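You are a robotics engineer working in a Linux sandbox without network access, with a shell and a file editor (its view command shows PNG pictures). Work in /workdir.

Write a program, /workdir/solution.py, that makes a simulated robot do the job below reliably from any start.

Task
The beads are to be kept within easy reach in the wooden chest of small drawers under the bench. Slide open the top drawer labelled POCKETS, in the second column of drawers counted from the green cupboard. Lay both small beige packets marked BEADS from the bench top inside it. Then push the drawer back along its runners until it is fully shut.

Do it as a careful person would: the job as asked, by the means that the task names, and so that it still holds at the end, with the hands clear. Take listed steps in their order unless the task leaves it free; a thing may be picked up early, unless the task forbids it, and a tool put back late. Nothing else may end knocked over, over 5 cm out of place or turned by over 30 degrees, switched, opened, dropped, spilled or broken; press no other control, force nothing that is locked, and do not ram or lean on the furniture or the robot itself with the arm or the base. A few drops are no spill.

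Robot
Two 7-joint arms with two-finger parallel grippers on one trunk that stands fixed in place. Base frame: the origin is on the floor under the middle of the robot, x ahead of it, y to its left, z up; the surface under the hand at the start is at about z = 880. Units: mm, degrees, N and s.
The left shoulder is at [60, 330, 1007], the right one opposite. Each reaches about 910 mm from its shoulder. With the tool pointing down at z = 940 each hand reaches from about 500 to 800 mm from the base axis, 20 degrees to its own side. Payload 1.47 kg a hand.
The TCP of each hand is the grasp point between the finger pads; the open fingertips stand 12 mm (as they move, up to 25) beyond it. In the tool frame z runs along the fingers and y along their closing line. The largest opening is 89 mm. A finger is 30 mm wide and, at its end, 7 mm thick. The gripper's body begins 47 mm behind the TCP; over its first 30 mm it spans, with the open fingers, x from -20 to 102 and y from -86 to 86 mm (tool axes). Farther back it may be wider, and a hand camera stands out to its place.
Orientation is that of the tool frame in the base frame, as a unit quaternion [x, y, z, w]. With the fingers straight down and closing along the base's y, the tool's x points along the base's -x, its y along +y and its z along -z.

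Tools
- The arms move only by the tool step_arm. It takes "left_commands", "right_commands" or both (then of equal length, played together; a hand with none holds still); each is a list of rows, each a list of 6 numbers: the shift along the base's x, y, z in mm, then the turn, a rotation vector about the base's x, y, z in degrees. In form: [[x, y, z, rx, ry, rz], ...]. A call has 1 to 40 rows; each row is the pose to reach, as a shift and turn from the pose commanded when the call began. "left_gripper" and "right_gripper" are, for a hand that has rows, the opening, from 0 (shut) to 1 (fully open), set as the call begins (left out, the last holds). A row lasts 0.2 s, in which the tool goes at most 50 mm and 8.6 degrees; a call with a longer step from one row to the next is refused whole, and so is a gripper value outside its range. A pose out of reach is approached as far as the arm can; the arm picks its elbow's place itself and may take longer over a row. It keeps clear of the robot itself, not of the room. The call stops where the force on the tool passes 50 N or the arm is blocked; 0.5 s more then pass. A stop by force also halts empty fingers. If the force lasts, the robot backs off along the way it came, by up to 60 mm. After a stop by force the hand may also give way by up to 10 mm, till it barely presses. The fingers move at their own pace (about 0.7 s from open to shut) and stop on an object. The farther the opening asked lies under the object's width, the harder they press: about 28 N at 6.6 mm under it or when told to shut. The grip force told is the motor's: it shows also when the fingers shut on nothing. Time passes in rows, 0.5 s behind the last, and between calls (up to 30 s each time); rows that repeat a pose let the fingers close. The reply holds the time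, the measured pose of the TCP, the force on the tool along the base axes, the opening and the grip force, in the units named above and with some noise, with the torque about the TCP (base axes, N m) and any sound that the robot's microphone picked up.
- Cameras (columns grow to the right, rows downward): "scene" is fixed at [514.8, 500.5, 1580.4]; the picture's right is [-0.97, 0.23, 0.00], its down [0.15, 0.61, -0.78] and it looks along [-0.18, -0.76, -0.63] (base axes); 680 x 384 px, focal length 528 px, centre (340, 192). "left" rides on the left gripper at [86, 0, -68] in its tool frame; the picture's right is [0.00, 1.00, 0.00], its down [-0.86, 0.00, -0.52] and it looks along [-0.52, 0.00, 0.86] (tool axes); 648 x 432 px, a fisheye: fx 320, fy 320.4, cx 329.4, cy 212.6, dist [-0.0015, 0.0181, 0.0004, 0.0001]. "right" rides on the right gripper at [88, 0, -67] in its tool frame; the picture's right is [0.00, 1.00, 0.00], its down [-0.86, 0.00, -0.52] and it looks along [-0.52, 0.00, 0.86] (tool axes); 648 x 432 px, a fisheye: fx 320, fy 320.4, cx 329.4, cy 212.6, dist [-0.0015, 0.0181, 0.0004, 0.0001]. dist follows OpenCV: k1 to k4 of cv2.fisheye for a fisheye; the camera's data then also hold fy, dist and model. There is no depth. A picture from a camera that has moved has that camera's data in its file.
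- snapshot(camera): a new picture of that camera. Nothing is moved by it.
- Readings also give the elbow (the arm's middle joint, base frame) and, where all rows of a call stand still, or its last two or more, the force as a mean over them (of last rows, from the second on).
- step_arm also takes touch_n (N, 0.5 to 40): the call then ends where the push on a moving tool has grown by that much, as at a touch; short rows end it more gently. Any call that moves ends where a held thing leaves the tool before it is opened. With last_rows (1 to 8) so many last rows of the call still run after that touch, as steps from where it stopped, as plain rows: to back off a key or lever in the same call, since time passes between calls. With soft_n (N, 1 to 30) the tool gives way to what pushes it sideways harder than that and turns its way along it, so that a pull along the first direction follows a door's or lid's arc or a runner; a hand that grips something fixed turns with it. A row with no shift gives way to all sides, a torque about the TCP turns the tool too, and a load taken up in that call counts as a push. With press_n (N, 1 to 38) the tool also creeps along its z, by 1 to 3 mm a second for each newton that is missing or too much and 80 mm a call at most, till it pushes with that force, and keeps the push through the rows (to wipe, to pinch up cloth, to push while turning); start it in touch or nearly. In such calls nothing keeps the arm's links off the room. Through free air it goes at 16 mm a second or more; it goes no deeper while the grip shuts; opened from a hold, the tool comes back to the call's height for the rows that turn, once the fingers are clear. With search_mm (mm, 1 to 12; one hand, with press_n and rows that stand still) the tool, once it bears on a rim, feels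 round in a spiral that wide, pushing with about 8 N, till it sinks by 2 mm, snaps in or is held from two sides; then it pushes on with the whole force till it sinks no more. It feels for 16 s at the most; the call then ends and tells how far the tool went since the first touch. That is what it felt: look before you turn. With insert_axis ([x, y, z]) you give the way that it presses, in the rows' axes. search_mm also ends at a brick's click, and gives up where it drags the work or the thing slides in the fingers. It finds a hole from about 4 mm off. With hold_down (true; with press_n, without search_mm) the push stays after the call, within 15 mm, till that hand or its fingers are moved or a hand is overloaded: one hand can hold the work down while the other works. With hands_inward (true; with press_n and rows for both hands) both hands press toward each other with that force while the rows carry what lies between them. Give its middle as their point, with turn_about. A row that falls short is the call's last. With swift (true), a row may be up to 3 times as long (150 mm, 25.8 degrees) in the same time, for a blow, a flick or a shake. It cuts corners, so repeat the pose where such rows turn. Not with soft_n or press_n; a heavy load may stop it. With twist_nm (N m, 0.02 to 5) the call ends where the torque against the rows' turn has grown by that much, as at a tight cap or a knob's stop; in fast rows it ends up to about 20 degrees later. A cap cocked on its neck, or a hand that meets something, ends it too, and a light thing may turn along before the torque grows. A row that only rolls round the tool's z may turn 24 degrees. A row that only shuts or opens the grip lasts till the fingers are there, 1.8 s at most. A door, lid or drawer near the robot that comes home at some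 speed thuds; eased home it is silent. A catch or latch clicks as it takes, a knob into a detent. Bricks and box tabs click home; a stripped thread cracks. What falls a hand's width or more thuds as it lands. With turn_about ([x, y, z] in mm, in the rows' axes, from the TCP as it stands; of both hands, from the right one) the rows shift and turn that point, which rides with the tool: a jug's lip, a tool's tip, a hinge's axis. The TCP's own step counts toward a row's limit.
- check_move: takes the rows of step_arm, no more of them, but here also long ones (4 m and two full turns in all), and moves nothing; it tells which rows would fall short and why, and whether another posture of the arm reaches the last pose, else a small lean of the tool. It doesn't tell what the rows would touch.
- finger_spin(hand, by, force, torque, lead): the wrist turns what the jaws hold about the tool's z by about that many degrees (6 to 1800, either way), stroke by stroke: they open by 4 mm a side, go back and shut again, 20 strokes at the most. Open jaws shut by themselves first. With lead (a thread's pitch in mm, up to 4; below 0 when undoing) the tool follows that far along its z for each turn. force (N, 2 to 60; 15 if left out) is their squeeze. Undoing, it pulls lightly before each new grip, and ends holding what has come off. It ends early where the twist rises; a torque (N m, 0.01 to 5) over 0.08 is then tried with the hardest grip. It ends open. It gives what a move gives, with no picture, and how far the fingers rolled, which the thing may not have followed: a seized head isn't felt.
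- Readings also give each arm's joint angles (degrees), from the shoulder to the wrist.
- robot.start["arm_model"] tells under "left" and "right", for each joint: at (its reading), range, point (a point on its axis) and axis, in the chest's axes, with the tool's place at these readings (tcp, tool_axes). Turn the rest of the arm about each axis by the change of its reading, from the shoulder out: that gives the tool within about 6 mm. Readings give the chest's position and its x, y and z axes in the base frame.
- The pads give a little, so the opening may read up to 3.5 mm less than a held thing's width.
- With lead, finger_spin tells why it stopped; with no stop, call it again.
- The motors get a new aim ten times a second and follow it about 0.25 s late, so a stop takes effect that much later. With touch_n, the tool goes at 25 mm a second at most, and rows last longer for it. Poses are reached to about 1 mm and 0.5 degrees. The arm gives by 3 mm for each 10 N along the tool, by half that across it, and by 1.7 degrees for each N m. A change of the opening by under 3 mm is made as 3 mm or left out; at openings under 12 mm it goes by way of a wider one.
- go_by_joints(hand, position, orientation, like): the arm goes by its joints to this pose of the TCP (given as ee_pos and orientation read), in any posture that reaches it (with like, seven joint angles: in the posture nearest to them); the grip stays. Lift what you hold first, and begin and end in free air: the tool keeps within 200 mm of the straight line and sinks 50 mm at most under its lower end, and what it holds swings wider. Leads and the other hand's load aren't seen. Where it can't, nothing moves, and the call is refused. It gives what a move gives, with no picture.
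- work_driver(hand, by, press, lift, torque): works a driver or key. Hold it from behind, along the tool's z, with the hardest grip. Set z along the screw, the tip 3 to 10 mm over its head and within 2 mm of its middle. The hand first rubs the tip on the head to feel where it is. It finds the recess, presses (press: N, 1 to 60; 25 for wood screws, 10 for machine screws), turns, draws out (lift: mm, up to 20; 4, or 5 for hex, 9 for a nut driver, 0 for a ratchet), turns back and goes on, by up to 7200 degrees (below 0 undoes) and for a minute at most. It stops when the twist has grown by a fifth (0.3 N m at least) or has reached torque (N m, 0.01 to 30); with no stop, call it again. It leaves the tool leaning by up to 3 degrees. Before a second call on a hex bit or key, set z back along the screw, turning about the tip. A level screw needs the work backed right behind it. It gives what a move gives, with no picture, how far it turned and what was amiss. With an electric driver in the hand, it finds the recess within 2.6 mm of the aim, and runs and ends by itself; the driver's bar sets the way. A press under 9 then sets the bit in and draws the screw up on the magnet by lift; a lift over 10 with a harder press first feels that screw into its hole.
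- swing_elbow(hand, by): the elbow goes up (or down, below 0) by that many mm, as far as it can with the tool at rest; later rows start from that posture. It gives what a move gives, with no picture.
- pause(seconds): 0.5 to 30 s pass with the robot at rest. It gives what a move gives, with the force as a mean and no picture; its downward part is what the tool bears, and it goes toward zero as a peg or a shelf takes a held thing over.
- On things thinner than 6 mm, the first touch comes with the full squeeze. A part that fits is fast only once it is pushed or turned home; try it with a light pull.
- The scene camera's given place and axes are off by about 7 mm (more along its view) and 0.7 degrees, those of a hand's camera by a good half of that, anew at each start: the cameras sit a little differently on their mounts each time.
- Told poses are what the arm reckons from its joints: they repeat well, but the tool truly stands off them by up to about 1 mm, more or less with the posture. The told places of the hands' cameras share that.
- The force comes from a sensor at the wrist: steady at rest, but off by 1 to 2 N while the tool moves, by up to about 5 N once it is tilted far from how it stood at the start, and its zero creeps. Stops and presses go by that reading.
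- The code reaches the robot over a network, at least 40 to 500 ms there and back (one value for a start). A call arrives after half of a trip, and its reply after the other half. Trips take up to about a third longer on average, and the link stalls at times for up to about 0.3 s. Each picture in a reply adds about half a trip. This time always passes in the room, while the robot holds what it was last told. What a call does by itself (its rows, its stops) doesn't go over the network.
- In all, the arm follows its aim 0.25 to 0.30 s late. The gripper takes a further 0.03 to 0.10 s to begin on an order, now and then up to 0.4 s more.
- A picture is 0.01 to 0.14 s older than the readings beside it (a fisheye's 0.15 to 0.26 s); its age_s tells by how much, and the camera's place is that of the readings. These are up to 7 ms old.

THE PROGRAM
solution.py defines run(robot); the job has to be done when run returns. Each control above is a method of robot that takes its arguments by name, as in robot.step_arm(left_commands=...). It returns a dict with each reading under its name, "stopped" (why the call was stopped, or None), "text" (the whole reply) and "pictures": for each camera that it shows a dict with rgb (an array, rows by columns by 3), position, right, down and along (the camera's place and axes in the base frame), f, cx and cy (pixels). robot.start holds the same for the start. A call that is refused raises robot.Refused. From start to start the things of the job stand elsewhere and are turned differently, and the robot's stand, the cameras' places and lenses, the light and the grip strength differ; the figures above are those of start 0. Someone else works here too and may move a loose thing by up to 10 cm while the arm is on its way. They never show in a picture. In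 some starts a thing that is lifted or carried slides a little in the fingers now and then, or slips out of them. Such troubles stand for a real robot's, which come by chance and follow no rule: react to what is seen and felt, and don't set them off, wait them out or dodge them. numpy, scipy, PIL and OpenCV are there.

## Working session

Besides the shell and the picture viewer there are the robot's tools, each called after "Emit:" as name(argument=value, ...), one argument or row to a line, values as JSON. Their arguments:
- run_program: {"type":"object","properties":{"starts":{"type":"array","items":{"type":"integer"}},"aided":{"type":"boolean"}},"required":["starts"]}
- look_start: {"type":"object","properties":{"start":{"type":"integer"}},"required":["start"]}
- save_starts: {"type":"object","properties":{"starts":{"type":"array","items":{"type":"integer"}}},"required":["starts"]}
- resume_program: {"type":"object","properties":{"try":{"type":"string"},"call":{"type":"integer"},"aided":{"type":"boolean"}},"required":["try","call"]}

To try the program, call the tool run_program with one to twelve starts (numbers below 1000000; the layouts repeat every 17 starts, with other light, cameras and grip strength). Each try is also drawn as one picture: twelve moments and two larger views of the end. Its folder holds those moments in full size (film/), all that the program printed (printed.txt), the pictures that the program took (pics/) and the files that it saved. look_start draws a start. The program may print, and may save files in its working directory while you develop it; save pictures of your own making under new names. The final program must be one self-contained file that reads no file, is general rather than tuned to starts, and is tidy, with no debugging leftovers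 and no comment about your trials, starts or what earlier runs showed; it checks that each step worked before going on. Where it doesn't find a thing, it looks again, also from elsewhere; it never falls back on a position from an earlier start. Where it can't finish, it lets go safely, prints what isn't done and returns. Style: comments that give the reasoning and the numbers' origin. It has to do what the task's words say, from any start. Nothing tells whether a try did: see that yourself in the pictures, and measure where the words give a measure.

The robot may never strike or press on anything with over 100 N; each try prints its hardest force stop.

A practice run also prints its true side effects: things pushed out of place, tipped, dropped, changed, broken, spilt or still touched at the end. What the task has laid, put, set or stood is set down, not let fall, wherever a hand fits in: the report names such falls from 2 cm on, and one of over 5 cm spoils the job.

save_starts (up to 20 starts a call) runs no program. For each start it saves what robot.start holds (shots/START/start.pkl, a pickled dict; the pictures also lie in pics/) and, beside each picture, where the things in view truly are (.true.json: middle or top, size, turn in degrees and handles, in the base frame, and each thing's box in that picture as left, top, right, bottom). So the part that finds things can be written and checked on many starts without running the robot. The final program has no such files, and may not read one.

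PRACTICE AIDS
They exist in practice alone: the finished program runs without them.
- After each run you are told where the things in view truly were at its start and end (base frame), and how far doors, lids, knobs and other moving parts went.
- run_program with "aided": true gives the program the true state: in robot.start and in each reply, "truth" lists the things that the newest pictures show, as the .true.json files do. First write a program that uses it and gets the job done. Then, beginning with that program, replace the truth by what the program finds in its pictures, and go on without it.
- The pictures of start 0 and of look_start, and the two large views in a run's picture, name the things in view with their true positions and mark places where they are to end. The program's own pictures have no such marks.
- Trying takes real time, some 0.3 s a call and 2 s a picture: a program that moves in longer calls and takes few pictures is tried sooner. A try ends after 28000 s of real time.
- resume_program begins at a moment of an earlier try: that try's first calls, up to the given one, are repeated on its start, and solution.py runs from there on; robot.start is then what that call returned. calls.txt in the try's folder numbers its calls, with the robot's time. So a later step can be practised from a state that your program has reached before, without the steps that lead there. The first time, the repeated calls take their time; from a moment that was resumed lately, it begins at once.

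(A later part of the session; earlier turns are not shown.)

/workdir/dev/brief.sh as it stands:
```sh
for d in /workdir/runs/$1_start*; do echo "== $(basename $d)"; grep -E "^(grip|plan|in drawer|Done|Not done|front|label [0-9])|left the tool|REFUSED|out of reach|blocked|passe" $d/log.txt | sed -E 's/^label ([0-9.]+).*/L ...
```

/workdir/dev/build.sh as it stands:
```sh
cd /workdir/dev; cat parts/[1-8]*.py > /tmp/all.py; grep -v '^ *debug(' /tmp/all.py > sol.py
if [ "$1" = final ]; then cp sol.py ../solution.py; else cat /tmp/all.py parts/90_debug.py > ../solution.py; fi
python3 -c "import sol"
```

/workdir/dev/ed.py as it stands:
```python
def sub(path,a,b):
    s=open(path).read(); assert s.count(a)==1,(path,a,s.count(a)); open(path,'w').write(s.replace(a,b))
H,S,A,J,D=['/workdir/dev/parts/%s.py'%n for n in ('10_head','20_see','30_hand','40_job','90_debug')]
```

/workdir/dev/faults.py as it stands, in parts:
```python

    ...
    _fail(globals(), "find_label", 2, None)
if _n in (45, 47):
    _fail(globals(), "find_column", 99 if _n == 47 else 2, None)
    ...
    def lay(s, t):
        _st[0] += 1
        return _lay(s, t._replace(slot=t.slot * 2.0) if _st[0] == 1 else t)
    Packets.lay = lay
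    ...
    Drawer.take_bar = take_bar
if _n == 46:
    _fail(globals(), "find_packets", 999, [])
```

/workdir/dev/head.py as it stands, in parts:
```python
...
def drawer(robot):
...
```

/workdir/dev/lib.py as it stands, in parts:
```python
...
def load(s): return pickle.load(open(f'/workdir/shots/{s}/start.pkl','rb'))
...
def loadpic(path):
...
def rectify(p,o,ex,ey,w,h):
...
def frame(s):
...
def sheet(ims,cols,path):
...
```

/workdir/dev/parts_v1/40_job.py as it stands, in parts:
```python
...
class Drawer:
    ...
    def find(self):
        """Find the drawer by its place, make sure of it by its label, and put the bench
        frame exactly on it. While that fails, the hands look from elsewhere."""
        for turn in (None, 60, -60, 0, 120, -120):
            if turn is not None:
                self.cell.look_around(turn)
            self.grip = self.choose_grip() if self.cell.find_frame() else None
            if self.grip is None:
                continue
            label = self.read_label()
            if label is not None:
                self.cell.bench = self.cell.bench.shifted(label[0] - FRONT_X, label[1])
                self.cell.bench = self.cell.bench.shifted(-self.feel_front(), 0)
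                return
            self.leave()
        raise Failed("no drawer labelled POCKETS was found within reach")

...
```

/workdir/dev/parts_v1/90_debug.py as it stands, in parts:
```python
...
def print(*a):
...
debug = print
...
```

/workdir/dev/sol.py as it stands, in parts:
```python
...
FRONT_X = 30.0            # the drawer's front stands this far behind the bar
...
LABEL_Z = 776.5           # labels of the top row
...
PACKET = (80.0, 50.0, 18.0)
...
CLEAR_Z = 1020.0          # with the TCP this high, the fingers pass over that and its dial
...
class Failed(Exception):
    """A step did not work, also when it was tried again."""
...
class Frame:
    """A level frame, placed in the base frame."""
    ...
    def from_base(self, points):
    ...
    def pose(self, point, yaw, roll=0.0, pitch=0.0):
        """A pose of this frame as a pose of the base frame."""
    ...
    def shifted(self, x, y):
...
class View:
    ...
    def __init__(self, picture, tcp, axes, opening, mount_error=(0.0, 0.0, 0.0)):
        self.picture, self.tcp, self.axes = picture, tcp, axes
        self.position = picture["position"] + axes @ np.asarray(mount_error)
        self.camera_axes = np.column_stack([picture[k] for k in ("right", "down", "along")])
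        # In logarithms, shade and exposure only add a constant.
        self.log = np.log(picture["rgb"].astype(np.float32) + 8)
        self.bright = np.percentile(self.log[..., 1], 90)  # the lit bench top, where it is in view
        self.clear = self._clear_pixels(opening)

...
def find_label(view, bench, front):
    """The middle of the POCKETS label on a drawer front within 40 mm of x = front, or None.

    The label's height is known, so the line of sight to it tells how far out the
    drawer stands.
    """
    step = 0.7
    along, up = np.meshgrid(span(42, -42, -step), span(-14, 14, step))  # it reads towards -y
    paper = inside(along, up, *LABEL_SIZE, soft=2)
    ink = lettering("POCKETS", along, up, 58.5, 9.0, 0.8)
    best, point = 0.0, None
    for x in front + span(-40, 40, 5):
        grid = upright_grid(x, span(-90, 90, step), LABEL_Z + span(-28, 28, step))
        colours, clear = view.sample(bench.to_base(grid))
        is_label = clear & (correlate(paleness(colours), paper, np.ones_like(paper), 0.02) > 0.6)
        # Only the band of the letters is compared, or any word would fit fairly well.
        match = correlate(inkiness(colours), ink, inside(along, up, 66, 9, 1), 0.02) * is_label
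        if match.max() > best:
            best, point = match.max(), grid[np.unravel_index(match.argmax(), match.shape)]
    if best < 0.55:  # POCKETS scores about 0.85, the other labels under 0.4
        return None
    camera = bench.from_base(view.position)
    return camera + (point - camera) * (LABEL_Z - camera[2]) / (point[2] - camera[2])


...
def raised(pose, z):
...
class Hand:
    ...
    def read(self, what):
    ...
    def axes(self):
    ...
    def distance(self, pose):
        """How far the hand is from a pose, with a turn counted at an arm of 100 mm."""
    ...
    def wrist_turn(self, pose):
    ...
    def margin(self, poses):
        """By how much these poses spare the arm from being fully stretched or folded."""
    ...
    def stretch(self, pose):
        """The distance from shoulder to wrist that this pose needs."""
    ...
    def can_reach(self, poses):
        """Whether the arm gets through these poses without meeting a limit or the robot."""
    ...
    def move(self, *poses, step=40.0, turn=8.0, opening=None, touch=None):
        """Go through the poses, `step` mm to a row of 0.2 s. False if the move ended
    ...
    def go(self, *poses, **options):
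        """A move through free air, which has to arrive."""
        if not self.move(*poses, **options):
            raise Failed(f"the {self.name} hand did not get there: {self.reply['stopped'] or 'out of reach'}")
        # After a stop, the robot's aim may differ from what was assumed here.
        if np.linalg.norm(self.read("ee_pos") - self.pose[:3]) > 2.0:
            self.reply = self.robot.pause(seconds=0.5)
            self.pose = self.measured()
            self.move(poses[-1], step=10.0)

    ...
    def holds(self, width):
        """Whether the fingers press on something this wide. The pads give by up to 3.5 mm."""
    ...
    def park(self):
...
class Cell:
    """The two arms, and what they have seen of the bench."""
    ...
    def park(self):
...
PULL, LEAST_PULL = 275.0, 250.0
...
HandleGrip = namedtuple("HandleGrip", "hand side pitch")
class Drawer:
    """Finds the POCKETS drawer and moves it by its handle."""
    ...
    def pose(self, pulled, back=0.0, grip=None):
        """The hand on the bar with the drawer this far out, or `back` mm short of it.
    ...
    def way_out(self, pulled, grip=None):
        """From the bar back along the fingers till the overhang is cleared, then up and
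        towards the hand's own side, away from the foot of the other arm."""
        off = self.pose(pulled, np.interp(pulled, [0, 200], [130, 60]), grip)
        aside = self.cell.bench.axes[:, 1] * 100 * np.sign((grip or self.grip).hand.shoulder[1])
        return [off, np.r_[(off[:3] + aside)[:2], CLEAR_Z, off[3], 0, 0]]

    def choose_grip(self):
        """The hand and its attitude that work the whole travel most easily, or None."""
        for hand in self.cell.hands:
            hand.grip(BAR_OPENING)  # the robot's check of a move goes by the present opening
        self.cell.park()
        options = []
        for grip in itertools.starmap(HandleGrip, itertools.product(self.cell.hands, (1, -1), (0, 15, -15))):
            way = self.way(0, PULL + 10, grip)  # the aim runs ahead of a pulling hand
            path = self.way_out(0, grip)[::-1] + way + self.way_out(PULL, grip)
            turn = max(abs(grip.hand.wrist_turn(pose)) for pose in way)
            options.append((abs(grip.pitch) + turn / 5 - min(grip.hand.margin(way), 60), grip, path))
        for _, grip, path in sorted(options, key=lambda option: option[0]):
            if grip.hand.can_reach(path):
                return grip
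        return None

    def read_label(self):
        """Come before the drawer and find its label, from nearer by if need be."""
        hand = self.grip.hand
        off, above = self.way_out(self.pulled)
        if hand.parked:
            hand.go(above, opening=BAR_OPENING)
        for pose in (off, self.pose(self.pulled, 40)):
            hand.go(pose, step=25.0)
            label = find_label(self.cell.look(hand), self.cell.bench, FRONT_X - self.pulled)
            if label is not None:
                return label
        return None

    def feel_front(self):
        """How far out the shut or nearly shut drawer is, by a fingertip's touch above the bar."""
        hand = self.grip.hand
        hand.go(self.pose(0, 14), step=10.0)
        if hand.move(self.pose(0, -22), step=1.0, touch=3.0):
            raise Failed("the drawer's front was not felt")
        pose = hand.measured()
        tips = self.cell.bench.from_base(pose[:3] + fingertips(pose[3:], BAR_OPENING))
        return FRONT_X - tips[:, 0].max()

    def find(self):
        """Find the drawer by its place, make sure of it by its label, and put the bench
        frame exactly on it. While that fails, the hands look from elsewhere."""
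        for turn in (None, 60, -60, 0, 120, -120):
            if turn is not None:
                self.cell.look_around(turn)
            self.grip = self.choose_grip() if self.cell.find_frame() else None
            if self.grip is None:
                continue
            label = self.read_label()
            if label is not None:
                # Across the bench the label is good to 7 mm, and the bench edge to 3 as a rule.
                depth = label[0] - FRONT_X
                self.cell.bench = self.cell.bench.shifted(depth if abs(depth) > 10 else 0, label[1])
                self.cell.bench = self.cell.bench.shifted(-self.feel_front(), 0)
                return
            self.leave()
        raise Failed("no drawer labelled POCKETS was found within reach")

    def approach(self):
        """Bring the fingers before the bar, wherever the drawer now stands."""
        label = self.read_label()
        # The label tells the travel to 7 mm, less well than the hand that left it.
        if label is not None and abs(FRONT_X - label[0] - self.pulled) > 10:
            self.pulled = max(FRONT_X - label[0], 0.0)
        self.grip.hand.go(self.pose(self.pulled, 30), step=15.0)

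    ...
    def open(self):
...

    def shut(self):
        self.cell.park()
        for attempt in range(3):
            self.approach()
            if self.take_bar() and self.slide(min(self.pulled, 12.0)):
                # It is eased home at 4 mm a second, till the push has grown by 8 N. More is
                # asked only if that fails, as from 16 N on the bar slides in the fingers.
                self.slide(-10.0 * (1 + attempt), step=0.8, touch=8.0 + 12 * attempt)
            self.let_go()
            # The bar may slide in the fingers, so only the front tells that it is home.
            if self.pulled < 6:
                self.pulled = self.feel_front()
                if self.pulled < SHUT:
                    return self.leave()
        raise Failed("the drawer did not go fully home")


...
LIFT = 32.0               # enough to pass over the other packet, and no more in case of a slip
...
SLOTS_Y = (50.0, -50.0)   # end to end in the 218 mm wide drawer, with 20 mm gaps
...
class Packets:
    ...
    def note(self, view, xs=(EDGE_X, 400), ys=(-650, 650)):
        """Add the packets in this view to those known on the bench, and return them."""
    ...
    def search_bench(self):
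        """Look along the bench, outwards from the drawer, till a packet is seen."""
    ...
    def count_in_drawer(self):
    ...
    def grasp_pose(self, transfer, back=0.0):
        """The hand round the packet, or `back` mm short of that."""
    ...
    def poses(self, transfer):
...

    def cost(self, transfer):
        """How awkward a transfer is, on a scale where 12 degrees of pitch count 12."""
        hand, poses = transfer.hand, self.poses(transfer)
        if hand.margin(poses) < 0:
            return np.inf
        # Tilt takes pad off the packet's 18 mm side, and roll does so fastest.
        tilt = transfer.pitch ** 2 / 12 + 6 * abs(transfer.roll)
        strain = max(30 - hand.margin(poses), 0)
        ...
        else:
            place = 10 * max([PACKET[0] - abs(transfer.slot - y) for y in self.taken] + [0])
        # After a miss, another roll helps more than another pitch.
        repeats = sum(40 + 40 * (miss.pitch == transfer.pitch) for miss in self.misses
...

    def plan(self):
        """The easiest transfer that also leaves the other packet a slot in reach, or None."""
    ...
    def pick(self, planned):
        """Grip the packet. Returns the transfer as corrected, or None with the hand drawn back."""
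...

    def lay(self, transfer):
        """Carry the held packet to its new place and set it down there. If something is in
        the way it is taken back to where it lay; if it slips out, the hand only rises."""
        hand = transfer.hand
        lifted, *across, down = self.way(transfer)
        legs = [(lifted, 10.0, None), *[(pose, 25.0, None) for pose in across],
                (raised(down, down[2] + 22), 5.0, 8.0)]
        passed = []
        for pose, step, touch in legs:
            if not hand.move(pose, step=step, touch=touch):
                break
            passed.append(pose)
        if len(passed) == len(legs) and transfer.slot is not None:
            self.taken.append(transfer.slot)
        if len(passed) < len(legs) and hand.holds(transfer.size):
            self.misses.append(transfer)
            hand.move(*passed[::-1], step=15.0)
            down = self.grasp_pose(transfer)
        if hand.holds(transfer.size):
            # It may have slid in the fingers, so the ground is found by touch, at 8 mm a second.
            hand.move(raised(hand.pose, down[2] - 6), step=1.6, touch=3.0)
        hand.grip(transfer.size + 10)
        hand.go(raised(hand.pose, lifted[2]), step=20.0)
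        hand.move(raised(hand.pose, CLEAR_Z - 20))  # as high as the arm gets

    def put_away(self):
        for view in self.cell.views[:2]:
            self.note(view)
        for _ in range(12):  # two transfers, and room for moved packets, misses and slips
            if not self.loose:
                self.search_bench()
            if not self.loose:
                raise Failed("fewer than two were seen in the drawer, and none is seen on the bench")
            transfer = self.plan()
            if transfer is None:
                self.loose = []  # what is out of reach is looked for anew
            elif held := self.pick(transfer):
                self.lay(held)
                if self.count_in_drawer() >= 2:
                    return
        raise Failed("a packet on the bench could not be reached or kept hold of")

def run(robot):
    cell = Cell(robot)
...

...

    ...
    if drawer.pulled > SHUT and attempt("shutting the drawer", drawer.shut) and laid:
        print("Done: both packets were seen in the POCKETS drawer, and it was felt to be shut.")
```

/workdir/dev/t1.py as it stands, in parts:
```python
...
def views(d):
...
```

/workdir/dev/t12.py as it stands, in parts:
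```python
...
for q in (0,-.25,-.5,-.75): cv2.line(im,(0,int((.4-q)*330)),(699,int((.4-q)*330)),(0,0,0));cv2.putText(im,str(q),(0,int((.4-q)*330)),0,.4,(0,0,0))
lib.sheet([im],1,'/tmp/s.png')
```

```bash
cd /workdir/dev; cat > t13.py <<'E'
from t8 import *
class R:
    class Refused(Exception):pass
    def __init__(s,d):s.start=d
    def check_move(s,**k):return {'text':'ok'}
for s in (0,1,2,3,10,11,12,13,14,15):
    d=lib.load(s);c=Cell(R(d));H,u,v=lib.frame(s);c.bench=B=Frame([H[0],H[1],0],np.degrees(np.arctan2(u[1],u[0])))
    D=Drawer(c);print(s,H.round(),round(B.yaw),c.hands[0].shoulder.round())
    for h,side in ((c.hands[0],-1),(c.hands[1],1)):
        g=HandleGrip(h,side,0);o=[]
        for p in (0,275):
            off,ab=D.way_out(p,g)
            o.append([round(h.stretch(x)) for x in (D.pose(p,0,g),off,ab,ab+[0,0,0,0,-15*side,0],ab+[0,0,0,0,-30*side,0])])
        print('   ',h.name,o)
E
python3 t13.py
```

```text
0 [ 586. -276.  743.] -45 [  60.  330. 1007.]
    left [[578, 450, 658, 591, 526], [334, 289, 486, 420, 353]]
    right [[376, 340, 397, 361, 326], [347, 353, 350, 346, 342]]
1 [560. 219. 743.] 0 [  60.  330. 1007.]
    left [[310, 182, 399, 335, 268], [97, 49, 282, 237, 189]]
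    right [[565, 506, 574, 531, 489], [482, 475, 485, 460, 436]]
2 [560. 169. 743.] 0 [  60.  330. 1007.]
    left [[320, 198, 403, 339, 273], [125, 93, 286, 241, 194]]
    right [[524, 459, 541, 495, 450], [433, 425, 447, 420, 393]]
3 [560. 169. 743.] 0 [  60.  330. 1007.]
    left [[320, 198, 403, 339, 273], [125, 93, 286, 241, 194]]
    right [[524, 459, 541, 495, 450], [433, 425, 447, 420, 393]]
10 [560. 119. 743.] 0 [  60.  330. 1007.]
    left [[337, 224, 411, 349, 285], [163, 140, 295, 252, 207]]
    right [[484, 414, 510, 461, 413], [385, 375, 411, 382, 352]]
11 [ 480. -312.  743.] -45 [  60.  330. 1007.]
    left [[543, 419, 614, 547, 482], [313, 271, 447, 382, 315]]
    right [[274, 246, 322, 288, 253], [268, 282, 293, 300, 305]]
12 [ 480. -312.  743.] -45 [  60.  330. 1007.]
    left [[543, 419, 614, 547, 482], [313, 271, 447, 382, 315]]
    right [[274, 246, 322, 288, 253], [268, 282, 294, 300, 305]]
13 [728.   6. 743.] -45 [  60.  330. 1007.]
    left [[521, 403, 652, 594, 539], [313, 278, 512, 462, 413]]
    right [[647, 645, 603, 591, 579], [660, 669, 599, 607, 614]]
14 [560. 169. 743.] 0 [  60.  330. 1007.]
    left [[320, 198, 403, 339, 273], [125, 93, 286, 241, 194]]
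    right [[524, 459, 541, 495, 450], [433, 425, 447, 420, 393]]
15 [510. 119. 743.] 0 [  60.  330. 1007.]
    left [[297, 191, 376, 316, 254], [148, 135, 278, 245, 211]]
    right [[457, 397, 480, 435, 390], [378, 373, 396, 373, 351]]
```

```bash
cd /workdir/dev; python3 - <<'E'
from ed import *
# label
sub(S,'''    """The middle of the POCKETS label on a drawer front within 40 mm of x = front, or None.

    The label's height is known, so the line of sight to it tells how far out the
    drawer stands.
    """''','''    """The middle of the POCKETS label on a drawer front within 40 mm of x = front, or None.

    The label's height is known, so the line of sight to it tells how far out the
    drawer stands. That is good to 10 mm only: where it agrees with `front`, that holds.
    """''')
sub(S,'''    return camera + (point - camera) * (LABEL_Z - camera[2]) / (point[2] - camera[2])
''','''    sight = point - camera
    point = camera + sight * (LABEL_Z - camera[2]) / sight[2]
    return point if abs(point[0] - front) > 12 else camera + sight * (front - camera[0]) / sight[0]
''')
sub(J,'''                # Across the bench the label is good to 7 mm, and the bench edge to 3 as a rule.
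                depth = label[0] - FRONT_X
                self.cell.bench = self.cell.bench.shifted(depth if abs(depth) > 10 else 0, label[1])
''','''                self.cell.bench = self.cell.bench.shifted(label[0] - FRONT_X, label[1])
''')
sub(J,'''        # The label tells the travel to 7 mm, less well than the hand that left it.
        if label is not None and abs(FRONT_X - label[0] - self.pulled) > 10:
''','''        if label is not None:
''')
sub(J,"self.pose(0, -22), step=1.0","self.pose(0, -32), step=1.2")
# way out
sub(J,'''        """From the bar back along the fingers till the overhang is cleared, then up and
        towards the hand's own side, away from the foot of the other arm."""
        off = self.pose(pulled, np.interp(pulled, [0, 200], [130, 60]), grip)
        aside = self.cell.bench.axes[:, 1] * 100 * np.sign((grip or self.grip).hand.shoulder[1])
        return [off, np.r_[(off[:3] + aside)[:2], CLEAR_Z, off[3], 0, 0]]
''','''        """From the bar back along the fingers till the overhang is cleared, then up and
        towards the hand's own side, away from the foot of the other arm. Far from the
        robot the hand keeps some of its slope, which spares the arm's reach."""
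        hand, side, _ = grip or self.grip
        off = self.pose(pulled, np.interp(pulled, [0, 200], [130, 60]), grip)
        aside = self.cell.bench.axes[:, 1] * 100 * np.sign(hand.shoulder[1])
        roll = -side * np.interp(pulled, [0, 200], [15, 0])
        return [off, np.r_[(off[:3] + aside)[:2], CLEAR_Z, off[3], roll, 0]]
''')
sub(J,'''    def choose_grip(self):
        """The hand and its attitude that work the whole travel most easily, or None."""
''','''    def choose_grip(self, to):
        """The hand and its attitude that move the drawer there most easily, or None. A grip
        that was used before comes first, as its touch of the shut drawer is known."""
''')
sub(J,'''            way = self.way(0, PULL + 10, grip)  # the aim runs ahead of a pulling hand
            path = self.way_out(0, grip)[::-1] + way + self.way_out(PULL, grip)
            turn = max(abs(grip.hand.wrist_turn(pose)) for pose in way)
            options.append((abs(grip.pitch) + turn / 5 - min(grip.hand.margin(way), 60), grip, path))
        for _, grip, path in sorted(options, key=lambda option: option[0]):
            if grip.hand.can_reach(path):
                debug("grip", grip.hand.name, grip[1:], round(_))
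''','''            # The aim runs up to 10 mm ahead of the hand.
            way = self.way(self.pulled, to + 10 * np.sign(to - self.pulled), grip)
            path = self.way_out(self.pulled, grip)[::-1] + way + self.way_out(to, grip)
            turn = max(abs(grip.hand.wrist_turn(pose)) for pose in way)
            cost = abs(grip.pitch) + turn / 5 - min(grip.hand.margin(way), 60)
            options.append(((grip != self.grip, cost), grip, path))
        for _, grip, path in sorted(options, key=lambda option: option[0]):
            if grip.hand.can_reach(path):
                debug("grip", grip.hand.name, grip[1:], round(_[1]))
''')
sub(J,"self.choose_grip() if","self.choose_grip(PULL) if")
sub(J,'''    def shut(self):
        self.cell.park()
''','''    def shut(self):
        self.grip = self.choose_grip(0.0) or self.grip
''')
# go
sub(A,'''        """A move through free air, which has to arrive."""
        if not self.move(*poses, **options):
''','''        """A move through free air, which has to arrive; at the end of the arm's reach,
        within 15 mm."""
        if not self.move(*poses, **options) and (self.reply["stopped"] or self.distance(poses[-1]) > 15):
''')
# slots, stacking, counting
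sub(J,'''            place = 10 * max([PACKET[0] - abs(transfer.slot - y) for y in self.taken] + [0])
''','''            place = 10 * (self.overlap(transfer.slot) - min(map(self.overlap, SLOTS_Y)))
''')
sub(J,'''    def cost(self, transfer):
''','''    def overlap(self, slot):
        """By how much a packet in this slot would lie on one that is in the drawer."""
        return max([PACKET[0] - abs(slot - y) for y in self.taken] + [0])

    def cost(self, transfer):
''')
a=open(J).read()
i=a.index('    def lay(self, transfer):');j=a.index('def run(robot):')
a=a[:i]+'''    def lay(self, transfer):
        """Carry the held packet to its new place and set it down; True if it got there. If
        something is in the way it is taken back, and if it slips out, the hand only rises."""
        hand = transfer.hand
        lifted, *across, down = self.way(transfer)
        legs = [(lifted, 10.0, None), *[(pose, 25.0, None) for pose in across],
                (raised(down, down[2] + LIFT), 5.0, 8.0)]
        passed = []
        for pose, step, touch in legs:
            if not hand.move(pose, step=step, touch=touch):
                break
            passed.append(pose)
        arrived = len(passed) == len(legs) and hand.holds(transfer.size)
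        if hand.holds(transfer.size):
            if not arrived:
                self.misses.append(transfer)
                hand.move(*passed[::-1], step=15.0)
                down = self.grasp_pose(transfer)
            # It may have slid in the fingers, or come to lie on the other packet, so the
            # ground is found by touch, at 8 mm a second.
            hand.move(raised(hand.pose, down[2] - 6), step=1.6, touch=3.0)
        hand.grip(transfer.size + 10)
        hand.go(raised(hand.pose, lifted[2]), step=20.0)
        hand.move(raised(hand.pose, CLEAR_Z - 20))  # as high as the arm gets
        return arrived

    def put_away(self):
        for view in self.cell.views[:2]:
            self.note(view)
        inside = 0
        for _ in range(12):  # two transfers, and room for moved packets, misses and slips
            if not self.loose:
                self.search_bench()
            if not self.loose and inside >= 2:
                return  # one packet hides the other's label
            if not self.loose:
                raise Failed(f"{inside} got there, and no other is seen on the bench")
            transfer = self.plan()
            if transfer is None:
                self.loose = []  # what is out of reach is looked for anew
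            elif held := self.pick(transfer):
                if self.lay(held) and held.slot is not None:
                    self.taken.append(held.slot)
                    inside += 1
                seen = self.count_in_drawer()
                if seen >= 2:
                    return
                inside = max(inside, seen)
        raise Failed("a packet on the bench could not be reached or kept hold of")


'''+a[j:]
open(J,'w').write(a)
sub(J,"both packets were seen in the POCKETS drawer, and it was felt to be shut.","both packets lie in the POCKETS drawer, and it was felt to be shut.")
E
sh build.sh; cat > t14.py <<'E'
"""Clearance of the arm's links from the furniture at the logged ends of moves."""
from t8 import *
import glob,re,sys,kin
def box(p,lo,hi): return np.linalg.norm(np.maximum(np.maximum(np.array(lo)-p,p-np.array(hi)),0),axis=-1)
for d in sorted(sum([glob.glob('../runs/%s_start*'%r) for r in sys.argv[1:]],[])):
    s=int(d.split('start')[-1])%17;st=lib.load(s);arms={h[0]:kin.Arm(st,h) for h in ('left','right')}
    H,u,v=lib.frame(s);B=Frame([H[0],H[1],0],np.degrees(np.arctan2(u[1],u[0])))
    best={}
    for m in re.finditer(r'\[(\d+)\] \d+s (\w) (\[[^]]*\]) q(\[[^]]*\])',open(d+'/log.txt').read()):
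        x,R,P,_=arms[m[2]].fk(np.array(eval(m[4]),float));P=B.from_base(P);fl=B.from_base(x-R[:,2]*170)
        chain=[P[1],P[3],P[4],P[5],P[6],fl]
        pts=np.vstack([np.linspace(a,b,8) for a,b in zip(chain,chain[1:])])
        for k,(lo,hi) in dict(bench=([-30,-2000,840],[700,2000,880]),press=([165,-207,880],[600,250,985]),platen=([230,-100,880],[600,220,1300])).items():
            c=box(pts,lo,hi).min()
            if c<best.get(k,(1e9,))[0]: best[k]=(round(c),m[1])
    print(d[8:],best)
E
python3 t14.py 012 013 016 | cut -c1-110
```

```text
012_start0 {'bench': (92, '78'), 'press': (134, '49'), 'platen': (185, '45')}
012_start1 {'bench': (88, '42'), 'press': (111, '72'), 'platen': (149, '63')}
012_start11 {'bench': (89, '71'), 'press': (161, '64'), 'platen': (223, '43')}
012_start13 {'bench': (86, '72'), 'press': (125, '42'), 'platen': (193, '43')}
012_start14 {'bench': (92, '66'), 'press': (121, '35'), 'platen': (208, '28')}
012_start3 {'bench': (91, '51'), 'press': (111, '115'), 'platen': (166, '92')}
012_start5 {'bench': (91, '42'), 'press': (118, '61'), 'platen': (182, '36')}
012_start6 {'bench': (89, '75'), 'press': (135, '69'), 'platen': (192, '69')}
013_start10 {'bench': (90, '43'), 'press': (128, '70'), 'platen': (212, '35')}
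013_start16 {'bench': (91, '68'), 'press': (141, '61'), 'platen': (184, '61')}
013_start3 {'bench': (83, '76'), 'press': (123, '57'), 'platen': (193, '34')}
013_start4 {'bench': (90, '42'), 'press': (124, '36'), 'platen': (162, '31')}
013_start7 {'bench': (89, '66'), 'press': (154, '60'), 'platen': (201, '55')}
013_start8 {'bench': (88, '102'), 'press': (125, '95'), 'platen': (217, '94')}
013_start9 {'bench': (87, '52'), 'press': (94, '45'), 'platen': (129, '46')}
016_start34 {'bench': (146, '17'), 'press': (315, '2'), 'platen': (315, '2')}
016_start35 {'bench': (89, '250'), 'press': (121, '80'), 'platen': (161, '67')}
016_start45 {'bench': (88, '69'), 'press': (157, '84'), 'platen': (223, '87')}
016_start46 {'bench': (99, '60'), 'press': (271, '36'), 'platen': (200, '2')}
016_start47 {'bench': (241, '69'), 'press': (583, '23'), 'platen': (629, '61')}
```

```bash
cd /workdir/dev; python3 - <<'E'
s=open('faults.py').read()
s=s.replace("t.slot * 2.0","t.slot * 0.2").replace("if _n in (45, 47)","if _n in (45,)").replace("if _n == 46","if _n == 146")
s=s.replace("        _st[0] += 1\n        return _lay(s, t._replace(slot=t.slot * 0.2) if _st[0] == 1 else t)","        _st[0] += 1\n        return _lay(s, t._replace(slot=t.slot * 0.2) if _st[0] == 1 else t)")
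open('faults.py','w').write(s)
E
sh build.sh; cat faults.py >> ../solution.py
```

```text
(no output)
```

Emit:
run_program(
  starts=[34,35,46,47],
)

```text
start 34: the program ran to its end; ended at 340 s after 156 calls; force stops 0; side effects: none; picture: runs/017_start34/film.png
truly, at the start (base frame, mm): pockets drawer middle [724.0, -415.0, 732.0], slid to 0.0 (shut 0.0, open 328.0); sealed beads packet middle [571.0, -325.0, 889.0], turned -169.0 degrees; sealed beads packet middle [513.0, -420.0, 889.0], turned -121.0 degrees; stiff felt sleeve middle [325.0, -651.0, 882.0], turned -135.0 degrees; heat press power key middle [615.0, -516.0, 967.0], slid to -0.0 (shut 0.0, open 3.0); heat press heat dial middle [686.0, -587.0, 975.0], turned to 60.0 degrees (shut 0.0, open 120.0); stiff felt sleeve middle [170.0, -806.0, 882.0], turned -135.0 degrees; wax drawer middle [540.0, -599.0, 732.0], slid to 0.0 (shut 0.0, open 328.0)
truly, at the end (base frame, mm): pockets drawer middle [724.0, -415.0, 732.0], slid to 0.0 (shut 0.0, open 328.0); stiff felt sleeve middle [325.0, -651.0, 882.0], turned -135.0 degrees; stiff felt sleeve middle [170.0, -806.0, 882.0], turned -135.0 degrees; heat press power key middle [615.0, -516.0, 967.0], slid to -0.0 (shut 0.0, open 3.0); wax drawer middle [540.0, -599.0, 732.0], slid to 0.0 (shut 0.0, open 328.0); heat press heat dial middle [686.0, -587.0, 975.0], turned to 60.0 degrees (shut 0.0, open 120.0)
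truly, parts that move: pockets drawer slides from 0 (shut) to 328 (open) mm: 0 at the start, 0 to 270.6 on the way, 0 at the end; heat press power key slides from 0 (shut) to 3 (open) mm: -0 at the start, -0 to -0 on the way, -0 at the end; heat press heat dial turns from 0 (shut) to 120 (open) degrees: 60 at the start, 60 to 60 on the way, 60 at the end; wax drawer slides from 0 (shut) to 328 (open) mm: 0 at the start, 0 to 0 on the way, 0 at the end; collars drawer slides from 0 (shut) to 328 (open) mm: 0 at the start, 0 to 0 on the way, 0 at the end; hooks drawer slides from 0 (shut) to 328 (open) mm: 0 at the start, 0 to 0 on the way, 0 at the end; polish drawer slides from 0 (shut) to 328 (open) mm: 0 at the start, 0 to 0 on the way, 0 at the end; cuffs drawer slides from 0 (shut) to 328 (open) mm: 0 at the start, 0 to 0 on the way, 0 at the end

start 35: the program ran to its end; ended at 275 s after 148 calls; force stops 0; side effects: none; picture: runs/017_start35/film.png
truly, at the start (base frame, mm): pockets drawer middle [755.0, 219.0, 732.0], slid to 0.0 (shut 0.0, open 328.0); sealed beads packet middle [661.0, 236.0, 889.0], turned -131.0 degrees; sealed beads packet middle [596.0, -79.0, 889.0], turned 73.0 degrees; stiff felt sleeve middle [640.0, -230.0, 882.0], turned -90.0 degrees; transfer film middle [640.0, 590.0, 880.0], turned -90.0 degrees; heat press heat dial middle [850.0, 70.0, 975.0], turned to 60.0 degrees (shut 0.0, open 120.0)
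truly, at the end (base frame, mm): pockets drawer middle [755.0, 219.0, 732.0], slid to -0.0 (shut 0.0, open 328.0); transfer film middle [640.0, 690.0, 880.0], turned -90.0 degrees; transfer film middle [640.0, 590.0, 880.0], turned -90.0 degrees; dusty loafer middle [640.0, -780.0, 922.0], turned 180.0 degrees; snap fastener middle [620.0, 820.0, 883.0], turned 180.0 degrees
truly, parts that move: pockets drawer slides from 0 (shut) to 328 (open) mm: 0 at the start, 0 to 269.2 on the way, -0 at the end; heat press heat dial turns from 0 (shut) to 120 (open) degrees: 60 at the start, 60 to 60 on the way, 60 at the end; wax drawer slides from 0 (shut) to 328 (open) mm: 0 at the start, 0 to 0 on the way, 0 at the end; collars drawer slides from 0 (shut) to 328 (open) mm: 0 at the start, 0 to 0 on the way, 0 at the end; hooks drawer slides from 0 (shut) to 328 (open) mm: 0 at the start, 0 to 0 on the way, 0 at the end; polish drawer slides from 0 (shut) to 328 (open) mm: 0 at the start, 0 to 0 on the way, 0 at the end; chalk drawer slides from 0 (shut) to 328 (open) mm: 0 at the start, 0 to 0 on the way, 0 at the end; cuffs drawer slides from 0 (shut) to 328 (open) mm: 0 at the start, 0 to 0 on the way, 0 at the end

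start 46: the program ran to its end; ended at 257 s after 147 calls; force stops 0; side effects: none; picture: runs/017_start46/film.png
truly, at the start (base frame, mm): pockets drawer middle [618.0, -450.0, 732.0], slid to 0.0 (shut 0.0, open 328.0); sealed beads packet middle [513.0, -298.0, 889.0], turned 49.0 degrees; sealed beads packet middle [352.0, -501.0, 889.0], turned 36.0 degrees; heat press power key middle [509.0, -552.0, 967.0], slid to -0.0 (shut 0.0, open 3.0); heat press heat dial middle [580.0, -622.0, 975.0], turned to 60.0 degrees (shut 0.0, open 120.0); heat press platen middle [756.0, -502.0, 1139.0], turned to 0.0 degrees (shut 42.0, open 0.0); stiff felt sleeve middle [219.0, -686.0, 882.0], turned -135.0 degrees; heat press middle [742.0, -573.0, 960.0], turned -135.0 degrees; wax drawer middle [434.0, -634.0, 732.0], slid to 0.0 (shut 0.0, open 328.0)
truly, at the end (base frame, mm): pockets drawer middle [618.0, -450.0, 732.0], slid to -0.0 (shut 0.0, open 328.0); stiff felt sleeve middle [219.0, -686.0, 882.0], turned -135.0 degrees; heat press power key middle [509.0, -552.0, 967.0], slid to -0.0 (shut 0.0, open 3.0); stiff felt sleeve middle [64.0, -841.0, 882.0], turned -135.0 degrees; heat press heat dial middle [580.0, -622.0, 975.0], turned to 60.0 degrees (shut 0.0, open 120.0); wax drawer middle [434.0, -634.0, 732.0], slid to 0.0 (shut 0.0, open 328.0)
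truly, parts that move: pockets drawer slides from 0 (shut) to 328 (open) mm: 0 at the start, 0 to 270 on the way, -0 at the end; heat press power key slides from 0 (shut) to 3 (open) mm: -0 at the start, -0 to -0 on the way, -0 at the end; heat press heat dial turns from 0 (shut) to 120 (open) degrees: 60 at the start, 60 to 60 on the way, 60 at the end; heat press platen turns from 42 (shut) to 0 (open) degrees: 0 at the start, 0 to 0 on the way, 0 at the end; wax drawer slides from 0 (shut) to 328 (open) mm: 0 at the start, 0 to 0 on the way, 0 at the end; collars drawer slides from 0 (shut) to 328 (open) mm: 0 at the start, 0 to 0 on the way, 0 at the end; hooks drawer slides from 0 (shut) to 328 (open) mm: 0 at the start, 0 to 0 on the way, 0 at the end; polish drawer slides from 0 (shut) to 328 (open) mm: 0 at the start, 0 to 0 on the way, 0 at the end

start 47: the program ran to its end; ended at 218 s after 100 calls; force stops 0; side effects: none; picture: runs/017_start47/film.png
truly, at the start (base frame, mm): pockets drawer middle [866.0, -132.0, 732.0], slid to 0.0 (shut 0.0, open 328.0); sealed beads packet middle [726.0, -1.0, 889.0], turned -159.0 degrees; sealed beads packet middle [631.0, -173.0, 889.0], turned -66.0 degrees; stiff felt sleeve middle [467.0, -368.0, 882.0], turned -135.0 degrees; heat press power key middle [757.0, -233.0, 967.0], slid to -0.0 (shut 0.0, open 3.0)
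truly, at the end (base frame, mm): pockets drawer middle [866.0, -132.0, 732.0], slid to 0.0 (shut 0.0, open 328.0); stiff felt sleeve middle [311.0, -523.0, 882.0], turned -135.0 degrees; dusty loafer middle [78.0, -757.0, 922.0], turned 135.0 degrees; shoe buffer power key middle [275.0, -897.0, 908.0], slid to -0.0 (shut 0.0, open 3.0); shoe buffer brush middle [262.0, -1039.0, 1050.0], turned to 0.0 degrees (shut 0.0, open 360.0); stiff felt sleeve middle [467.0, -368.0, 882.0], turned -135.0 degrees
truly, parts that move: pockets drawer slides from 0 (shut) to 328 (open) mm: 0 at the start, 0 to 271.7 on the way, 0 at the end; heat press power key slides from 0 (shut) to 3 (open) mm: -0 at the start, -0 to -0 on the way, -0 at the end; shoe buffer brush turns from 0 (shut) to 360 (open) degrees: 0 at the start, 0 to 0 on the way, 0 at the end; collars drawer slides from 0 (shut) to 328 (open) mm: 0 at the start, 0 to 0 on the way, 0 at the end; wax drawer slides from 0 (shut) to 328 (open) mm: 0 at the start, 0 to 0 on the way, 0 at the end; hooks drawer slides from 0 (shut) to 328 (open) mm: 0 at the start, 0 to 0 on the way, 0 at the end; chalk drawer slides from 0 (shut) to 328 (open) mm: 0 at the start, 0 to 0 on the way, 0 at the end; polish drawer slides from 0 (shut) to 328 (open) mm: 0 at the start, 0 to 0 on the way, 0 at the end
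```

```bash
cd /workdir/dev; sh brief.sh 017 1300; grep -E "TOUCH" ../runs/017_start35/log.txt | sed -E 's/ q\[[^]]*\]//' | cut -c1-130; cat > endsheet.py <<'E'
"""For each try: the last look into the drawer, and the last moment of the film."""
import sys,glob,re,numpy as np,cv2,lib
from PIL import Image
ims=[]
for d in sorted(sum([glob.glob('../runs/%s_start*'%r) for r in sys.argv[1:]],[])):
    s=int(d.split('start')[-1]);H,u,v=lib.frame(s%17);H=H*[1,1,0]
    best=None
    for f in sorted(glob.glob(d+'/pics/*_[lr]*.png'))[2:]:
        p=lib.loadpic(f);c=p['position']-H
        if c[2]>1050 and -260<c@u<-40 and abs(c@v)<130 and p['along'][2]<-0.9: best=p
    a=lib.rectify(best,H+[0,0,717]-20*u+150*v,-v*1.5,-u*1.5,200,180) if best is not None else np.zeros((180,200,3),np.uint8)
    b=cv2.resize(np.array(Image.open(sorted(glob.glob(d+'/film/*.png'))[-1]).convert('RGB')),(320,180),interpolation=cv2.INTER_AREA)
    im=np.hstack([a,b]).copy();cv2.putText(im,str(s),(3,16),0,.55,(255,0,255),2);ims.append(im)
lib.sheet(ims,min(3,len(ims)) if len(ims)!=4 else 2,'/tmp/s.png')
E
python3 endsheet.py 017
```

```text
== 017_start34
grip left (-1, 0) -43;grip right (1, 0) -52;L0.91;F-1.30;plan 0 0 [  48. -156.] right ((-76.00), 0, 0, -50.0);D1;plan 12 0 [ 23. -46.] right ((54.99), 0, 12, 50.0);  [93] 200s r [568.2, -323.9, 940.2] F[0.5, 0.0, 0.0] w43.8/0 stopped in row 4 (right hand): the held thing left the tool;D1;plan 12 0 [ 23. -44.] right ((55.99), 0, 12, 50.0);D2;grip right (1, 0) -52;L0.85;F0.41;DONE;

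== 017_start35
grip right (1, 15) -37;L0.89;F-1.56;L0.85;plan 0 0 [  34. -302.] right ((72.99), 0, 0, -50.0);plan 12 0 [  97. -261.] right ((74.0), 0, 12, 50.0);D1;plan 83 1 [95. 12.] left ((49.00), -8, 0, -50.0);plan 40 0 [99. 16.] left ((47.99), 0, 22, -50.0);D2;grip left (-1, -15) 127;L0.83;L0.84;F0.21;DONE;

== 017_start46
grip left (-1, 0) -44;L0.9;F-6.68;plan 13 0 [13. 36.] right ((-86.00), 0, 0, 50.0);  [44] 73s r [513.8, -296.0, 937.1] F[-0.6, 0.0, 0.1] w44.4/0 stopped in row 4 (right hand): the held thing left the tool;D[];plan 12 0 [  46. -222.] right ((81.00), 0, 12, 50.0);  [62] 97s r [350.0, -502.5, 940.7] F[0.2, -0.5, 0.5] w43.6/0 stopped in row 4 (right hand): the held thing left the tool;D[];plan 12 0 [  47. -220.] right ((82.0), 0, 12, 50.0);D1;plan 12 0 [14. 39.] right ((95.00), 0, -12, -50.0);D2;grip left (-1, 0) -44;L0.87;F0.11;DONE;

== 017_start47
grip left (1, 0) -46;L0.89;F-3.56;plan 2 0 [  54. -199.] right ((-22.00), 0, 0, -50.0);D1;plan 40 0 [ 0. -9.] right ((67.00), 0, 22, 50.0);D2;grip left (1, 0) -46;L0.84;F0.19;DONE;

  [16] 34s r [556.1, 220.7, 744.4] F[-0.4, 1.2, 2.1] w27.9/0 stopped in row 21 (right hand): TOUCH
  [59] 125s r [438.8, 228.1, 727.3] F[-0.6, 0.2, 0.5] w49.3/22 stopped in row 23 (right hand): TOUCH
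  [99] 189s l [438.9, 177.2, 749.5] F[0.1, -0.5, -0.5] w49.3/17 stopped in row 9 (left hand): TOUCH
  [142] 261s l [555.9, 220.2, 745.6] F[-0.3, 0.1, -0.1] w27.9/0 stopped in row 18 (left hand): TOUCH
```

View /tmp/s.png

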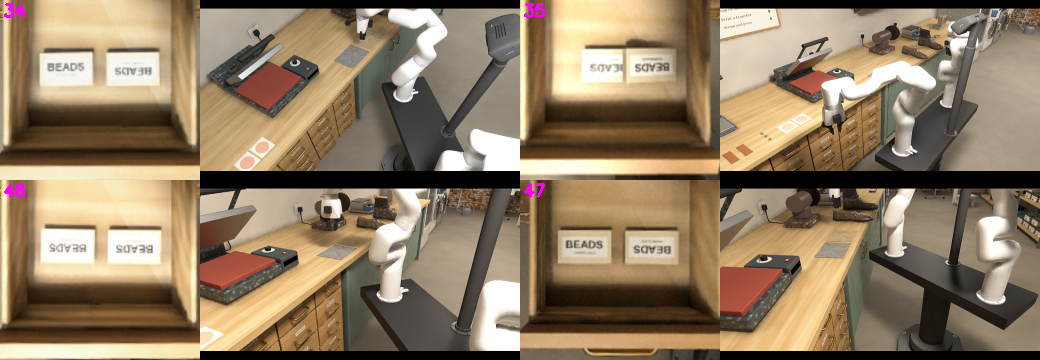

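```bash
cd /workdir/runs; grep -B4 "left the tool" 017_start46/log.txt 017_start34/log.txt -h | sed -E 's/ q\[[^]]*\]//' | cut -c1-130; grep -E "^label" 017_start46/log.txt; grep -A32 "^in drawer.*), (" 017_start35/log.txt | cut -c1-175; grep -E "check_move" 017_start35/calls.txt | tail -3 | cut -c1-200
```

```text
packets [([13.0, 38.0], 95, (0.77))]
  [41] 67s r [514.4, -296.3, 937.5] F[-0.1, -0.2, 0.3] w65.6/0
  [42] 70s r [514.5, -296.2, 905.2] F[0.1, -0.1, 0.3] w65.6/0
  [43] 72s r [514.3, -296.4, 905.3] F[0.1, -0.1, 0.3] w49.2/17
  [44] 73s r [513.8, -296.0, 937.1] F[-0.6, 0.0, 0.1] w44.4/0 stopped in row 4 (right hand): the held thing left the tool
--
packets [([46.0, -220.0], 82, (0.85))]
  [59] 91s r [344.4, -506.0, 938.9] F[0.1, -0.4, 0.4] w66.0/0
  [60] 94s r [350.0, -502.0, 908.1] F[0.4, -0.4, 0.6] w66.0/0
  [61] 96s r [350.0, -502.0, 908.3] F[0.4, -0.6, 0.5] w49.2/18
  [62] 97s r [350.0, -502.5, 940.7] F[0.2, -0.5, 0.5] w43.6/0 stopped in row 4 (right hand): the held thing left the tool
--
packets [([22.0, -46.0], 235, (0.86))]
  [90] 193s r [561.8, -324.7, 939.7] F[1.2, -0.3, 0.1] w65.5/0
  [91] 196s r [567.6, -324.0, 908.6] F[0.5, 0.0, 0.1] w65.5/0
  [92] 198s r [567.6, -324.1, 908.6] F[0.8, 0.0, 0.2] w49.3/16
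  [93] 200s r [568.2, -323.9, 940.2] F[0.5, 0.0, 0.0] w43.8/0 stopped in row 4 (right hand): the held thing left the tool
label 0.9 [ 40.    0.3 775.1]
label at [ 30.   -3.6 778.6]
label 0.87 [-240.2    0.3  775.8]
label at [-240.2    0.3  775.8]
in drawer [([-119.2, -54.0], 92, (0.84)), ([-119.2, 12.0], 90, (0.71))]
  [107] 201s l [413.6, 220.7, 1050.1] q[-31, -55, 39, 144, 36, 60, -10] F[0.1, -0.5, -0.5] w27.9/0
  [108] 203s r [250.2, -658.7, 1060.1] q[-66, -19, 5, 121, 2, 78, 56] F[-0.1, 0.2, 0.2] w27.9/0
  [110] 207s l [250.5, 658.6, 1060.2] q[-76, -20, 13, 121, 5, 79, 13] F[0.4, -0.5, -0.1] w27.9/0
  [111] 210s l [250.0, 658.8, 1060.7] q[-60, -19, 0, 121, 0, 78, 17] F[0.1, -0.6, -0.3] w27.9/0
  [113] 211s r [250.2, -658.7, 1060.1] q[-66, -19, 5, 121, 2, 78, 56] F[0.0, 0.3, 0.3] w27.9/0
  [114] 212s r [250.2, -658.7, 1060.2] q[-66, -19, 5, 121, 2, 78, 56] F[0.0, 0.2, 0.2] w27.9/0
  [115] check_move right hand would fall short: row 15, 16, 17, 18, 19, 20, 21, 22, 23, 24, 25, 26, 27, 28, 29, 30, 31, 32, 33, 34, 35, 36, 37, 38 (row 15: the arm would meet 
  [116] check_move right hand would fall short: row 16, 17, 18, 19, 20, 21, 22, 23, 24, 25, 26, 27, 28, 29, 30, 31, 32, 33, 34, 35, 36, 37, 38, 39, 40 (row 16: the arm would m
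  [117] check_move right hand would fall short: row 21, 22, 23, 24, 25, 26, 27, 28, 29, 30, 35 (row 21: the arm would meet the other arm; short by 42.0 mm and 6.0 degrees; ano
  [118] check_move right hand would fall short: row 33 (row 33: the arm would meet the robot's body; short by 17.0 mm and 0.0 degrees; another posture of the arm reaches the l
  [119] check_move right hand would fall short: row 15, 16, 17, 18, 19, 20, 21, 22, 23, 24, 25, 26, 27, 28, 29, 30, 31, 32, 33, 34, 35, 36, 37, 38 (row 15: the arm would meet 
  [120] check_move right hand would fall short: row 19, 20, 21, 22, 23, 24, 25, 26, 27, 28, 29, 30, 31, 32, 33, 34, 35 (row 19: the arm would meet the other arm; short by 24.0
grip left (-1, -15) 127
  [122] 218s l [251.2, 302.2, 1020.4] q[2, -60, 4, 152, 3, 89, -86] F[0.3, 0.0, -0.1] w27.9/0
  [123] 222s l [250.8, 203.1, 798.1] q[89, -30, -32, 177, -72, 57, 33] F[0.6, 0.4, -0.2] w27.9/0
  [125] snap left
label 0.83 [-240.2   -2.5  777.9]
label at [-240.2   -2.5  777.9]
  [126] 224s l [268.2, 210.3, 774.6] q[86, -20, -37, 176, -82, 48, 39] F[0.3, -0.3, -0.6] w27.9/0
  [127] 227s l [284.8, 218.2, 751.3] q[85, -8, -41, 172, -93, 40, 47] F[0.2, -0.4, -0.2] w27.9/0
  [128] 228s l [285.2, 218.2, 751.7] q[85, -8, -41, 172, -93, 40, 47] F[2.3, 0.3, 1.4] w9.7/28
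  [129] 229s l [285.2, 218.2, 751.7] q[85, -8, -41, 172, -93, 40, 47] F[1.1, -0.4, 0.1] w9.7/28
  [130] 231s l [285.2, 218.2, 751.7] q[85, -8, -41, 172, -93, 40, 47] F[0.1, -0.1, -0.4] w28.4/0
  [131] 232s l [250.9, 202.9, 798.7] q[89, -31, -32, 177, -72, 57, 33] F[0.5, -0.5, -0.8] w28.4/0
  [133] snap left
label 0.84 [-240.2   -2.5  777.9]
label at [-240.2   -2.5  777.9]
  [134] 235s l [268.4, 210.5, 775.4] q[86, -20, -37, 176, -83, 49, 38] F[0.5, -0.1, 0.0] w28.4/0
  [135] 238s l [284.7, 218.4, 751.4] q[85, -8, -41, 172, -93, 40, 47] F[0.1, 0.0, -0.5] w28.4/0
  [136] 239s l [285.2, 218.3, 751.8] q[85, -8, -41, 172, -93, 40, 47] F[2.0, 0.8, 1.4] w9.7/28
  [137] 244s l [536.3, 218.1, 747.5] q[68, 35, -40, 136, -128, 34, 84] F[-5.4, -2.1, 1.7] w9.7/27
pulled 15.55
120 212.7 s check_move
121 212.9 s check_move
146 267.8 s check_move
```

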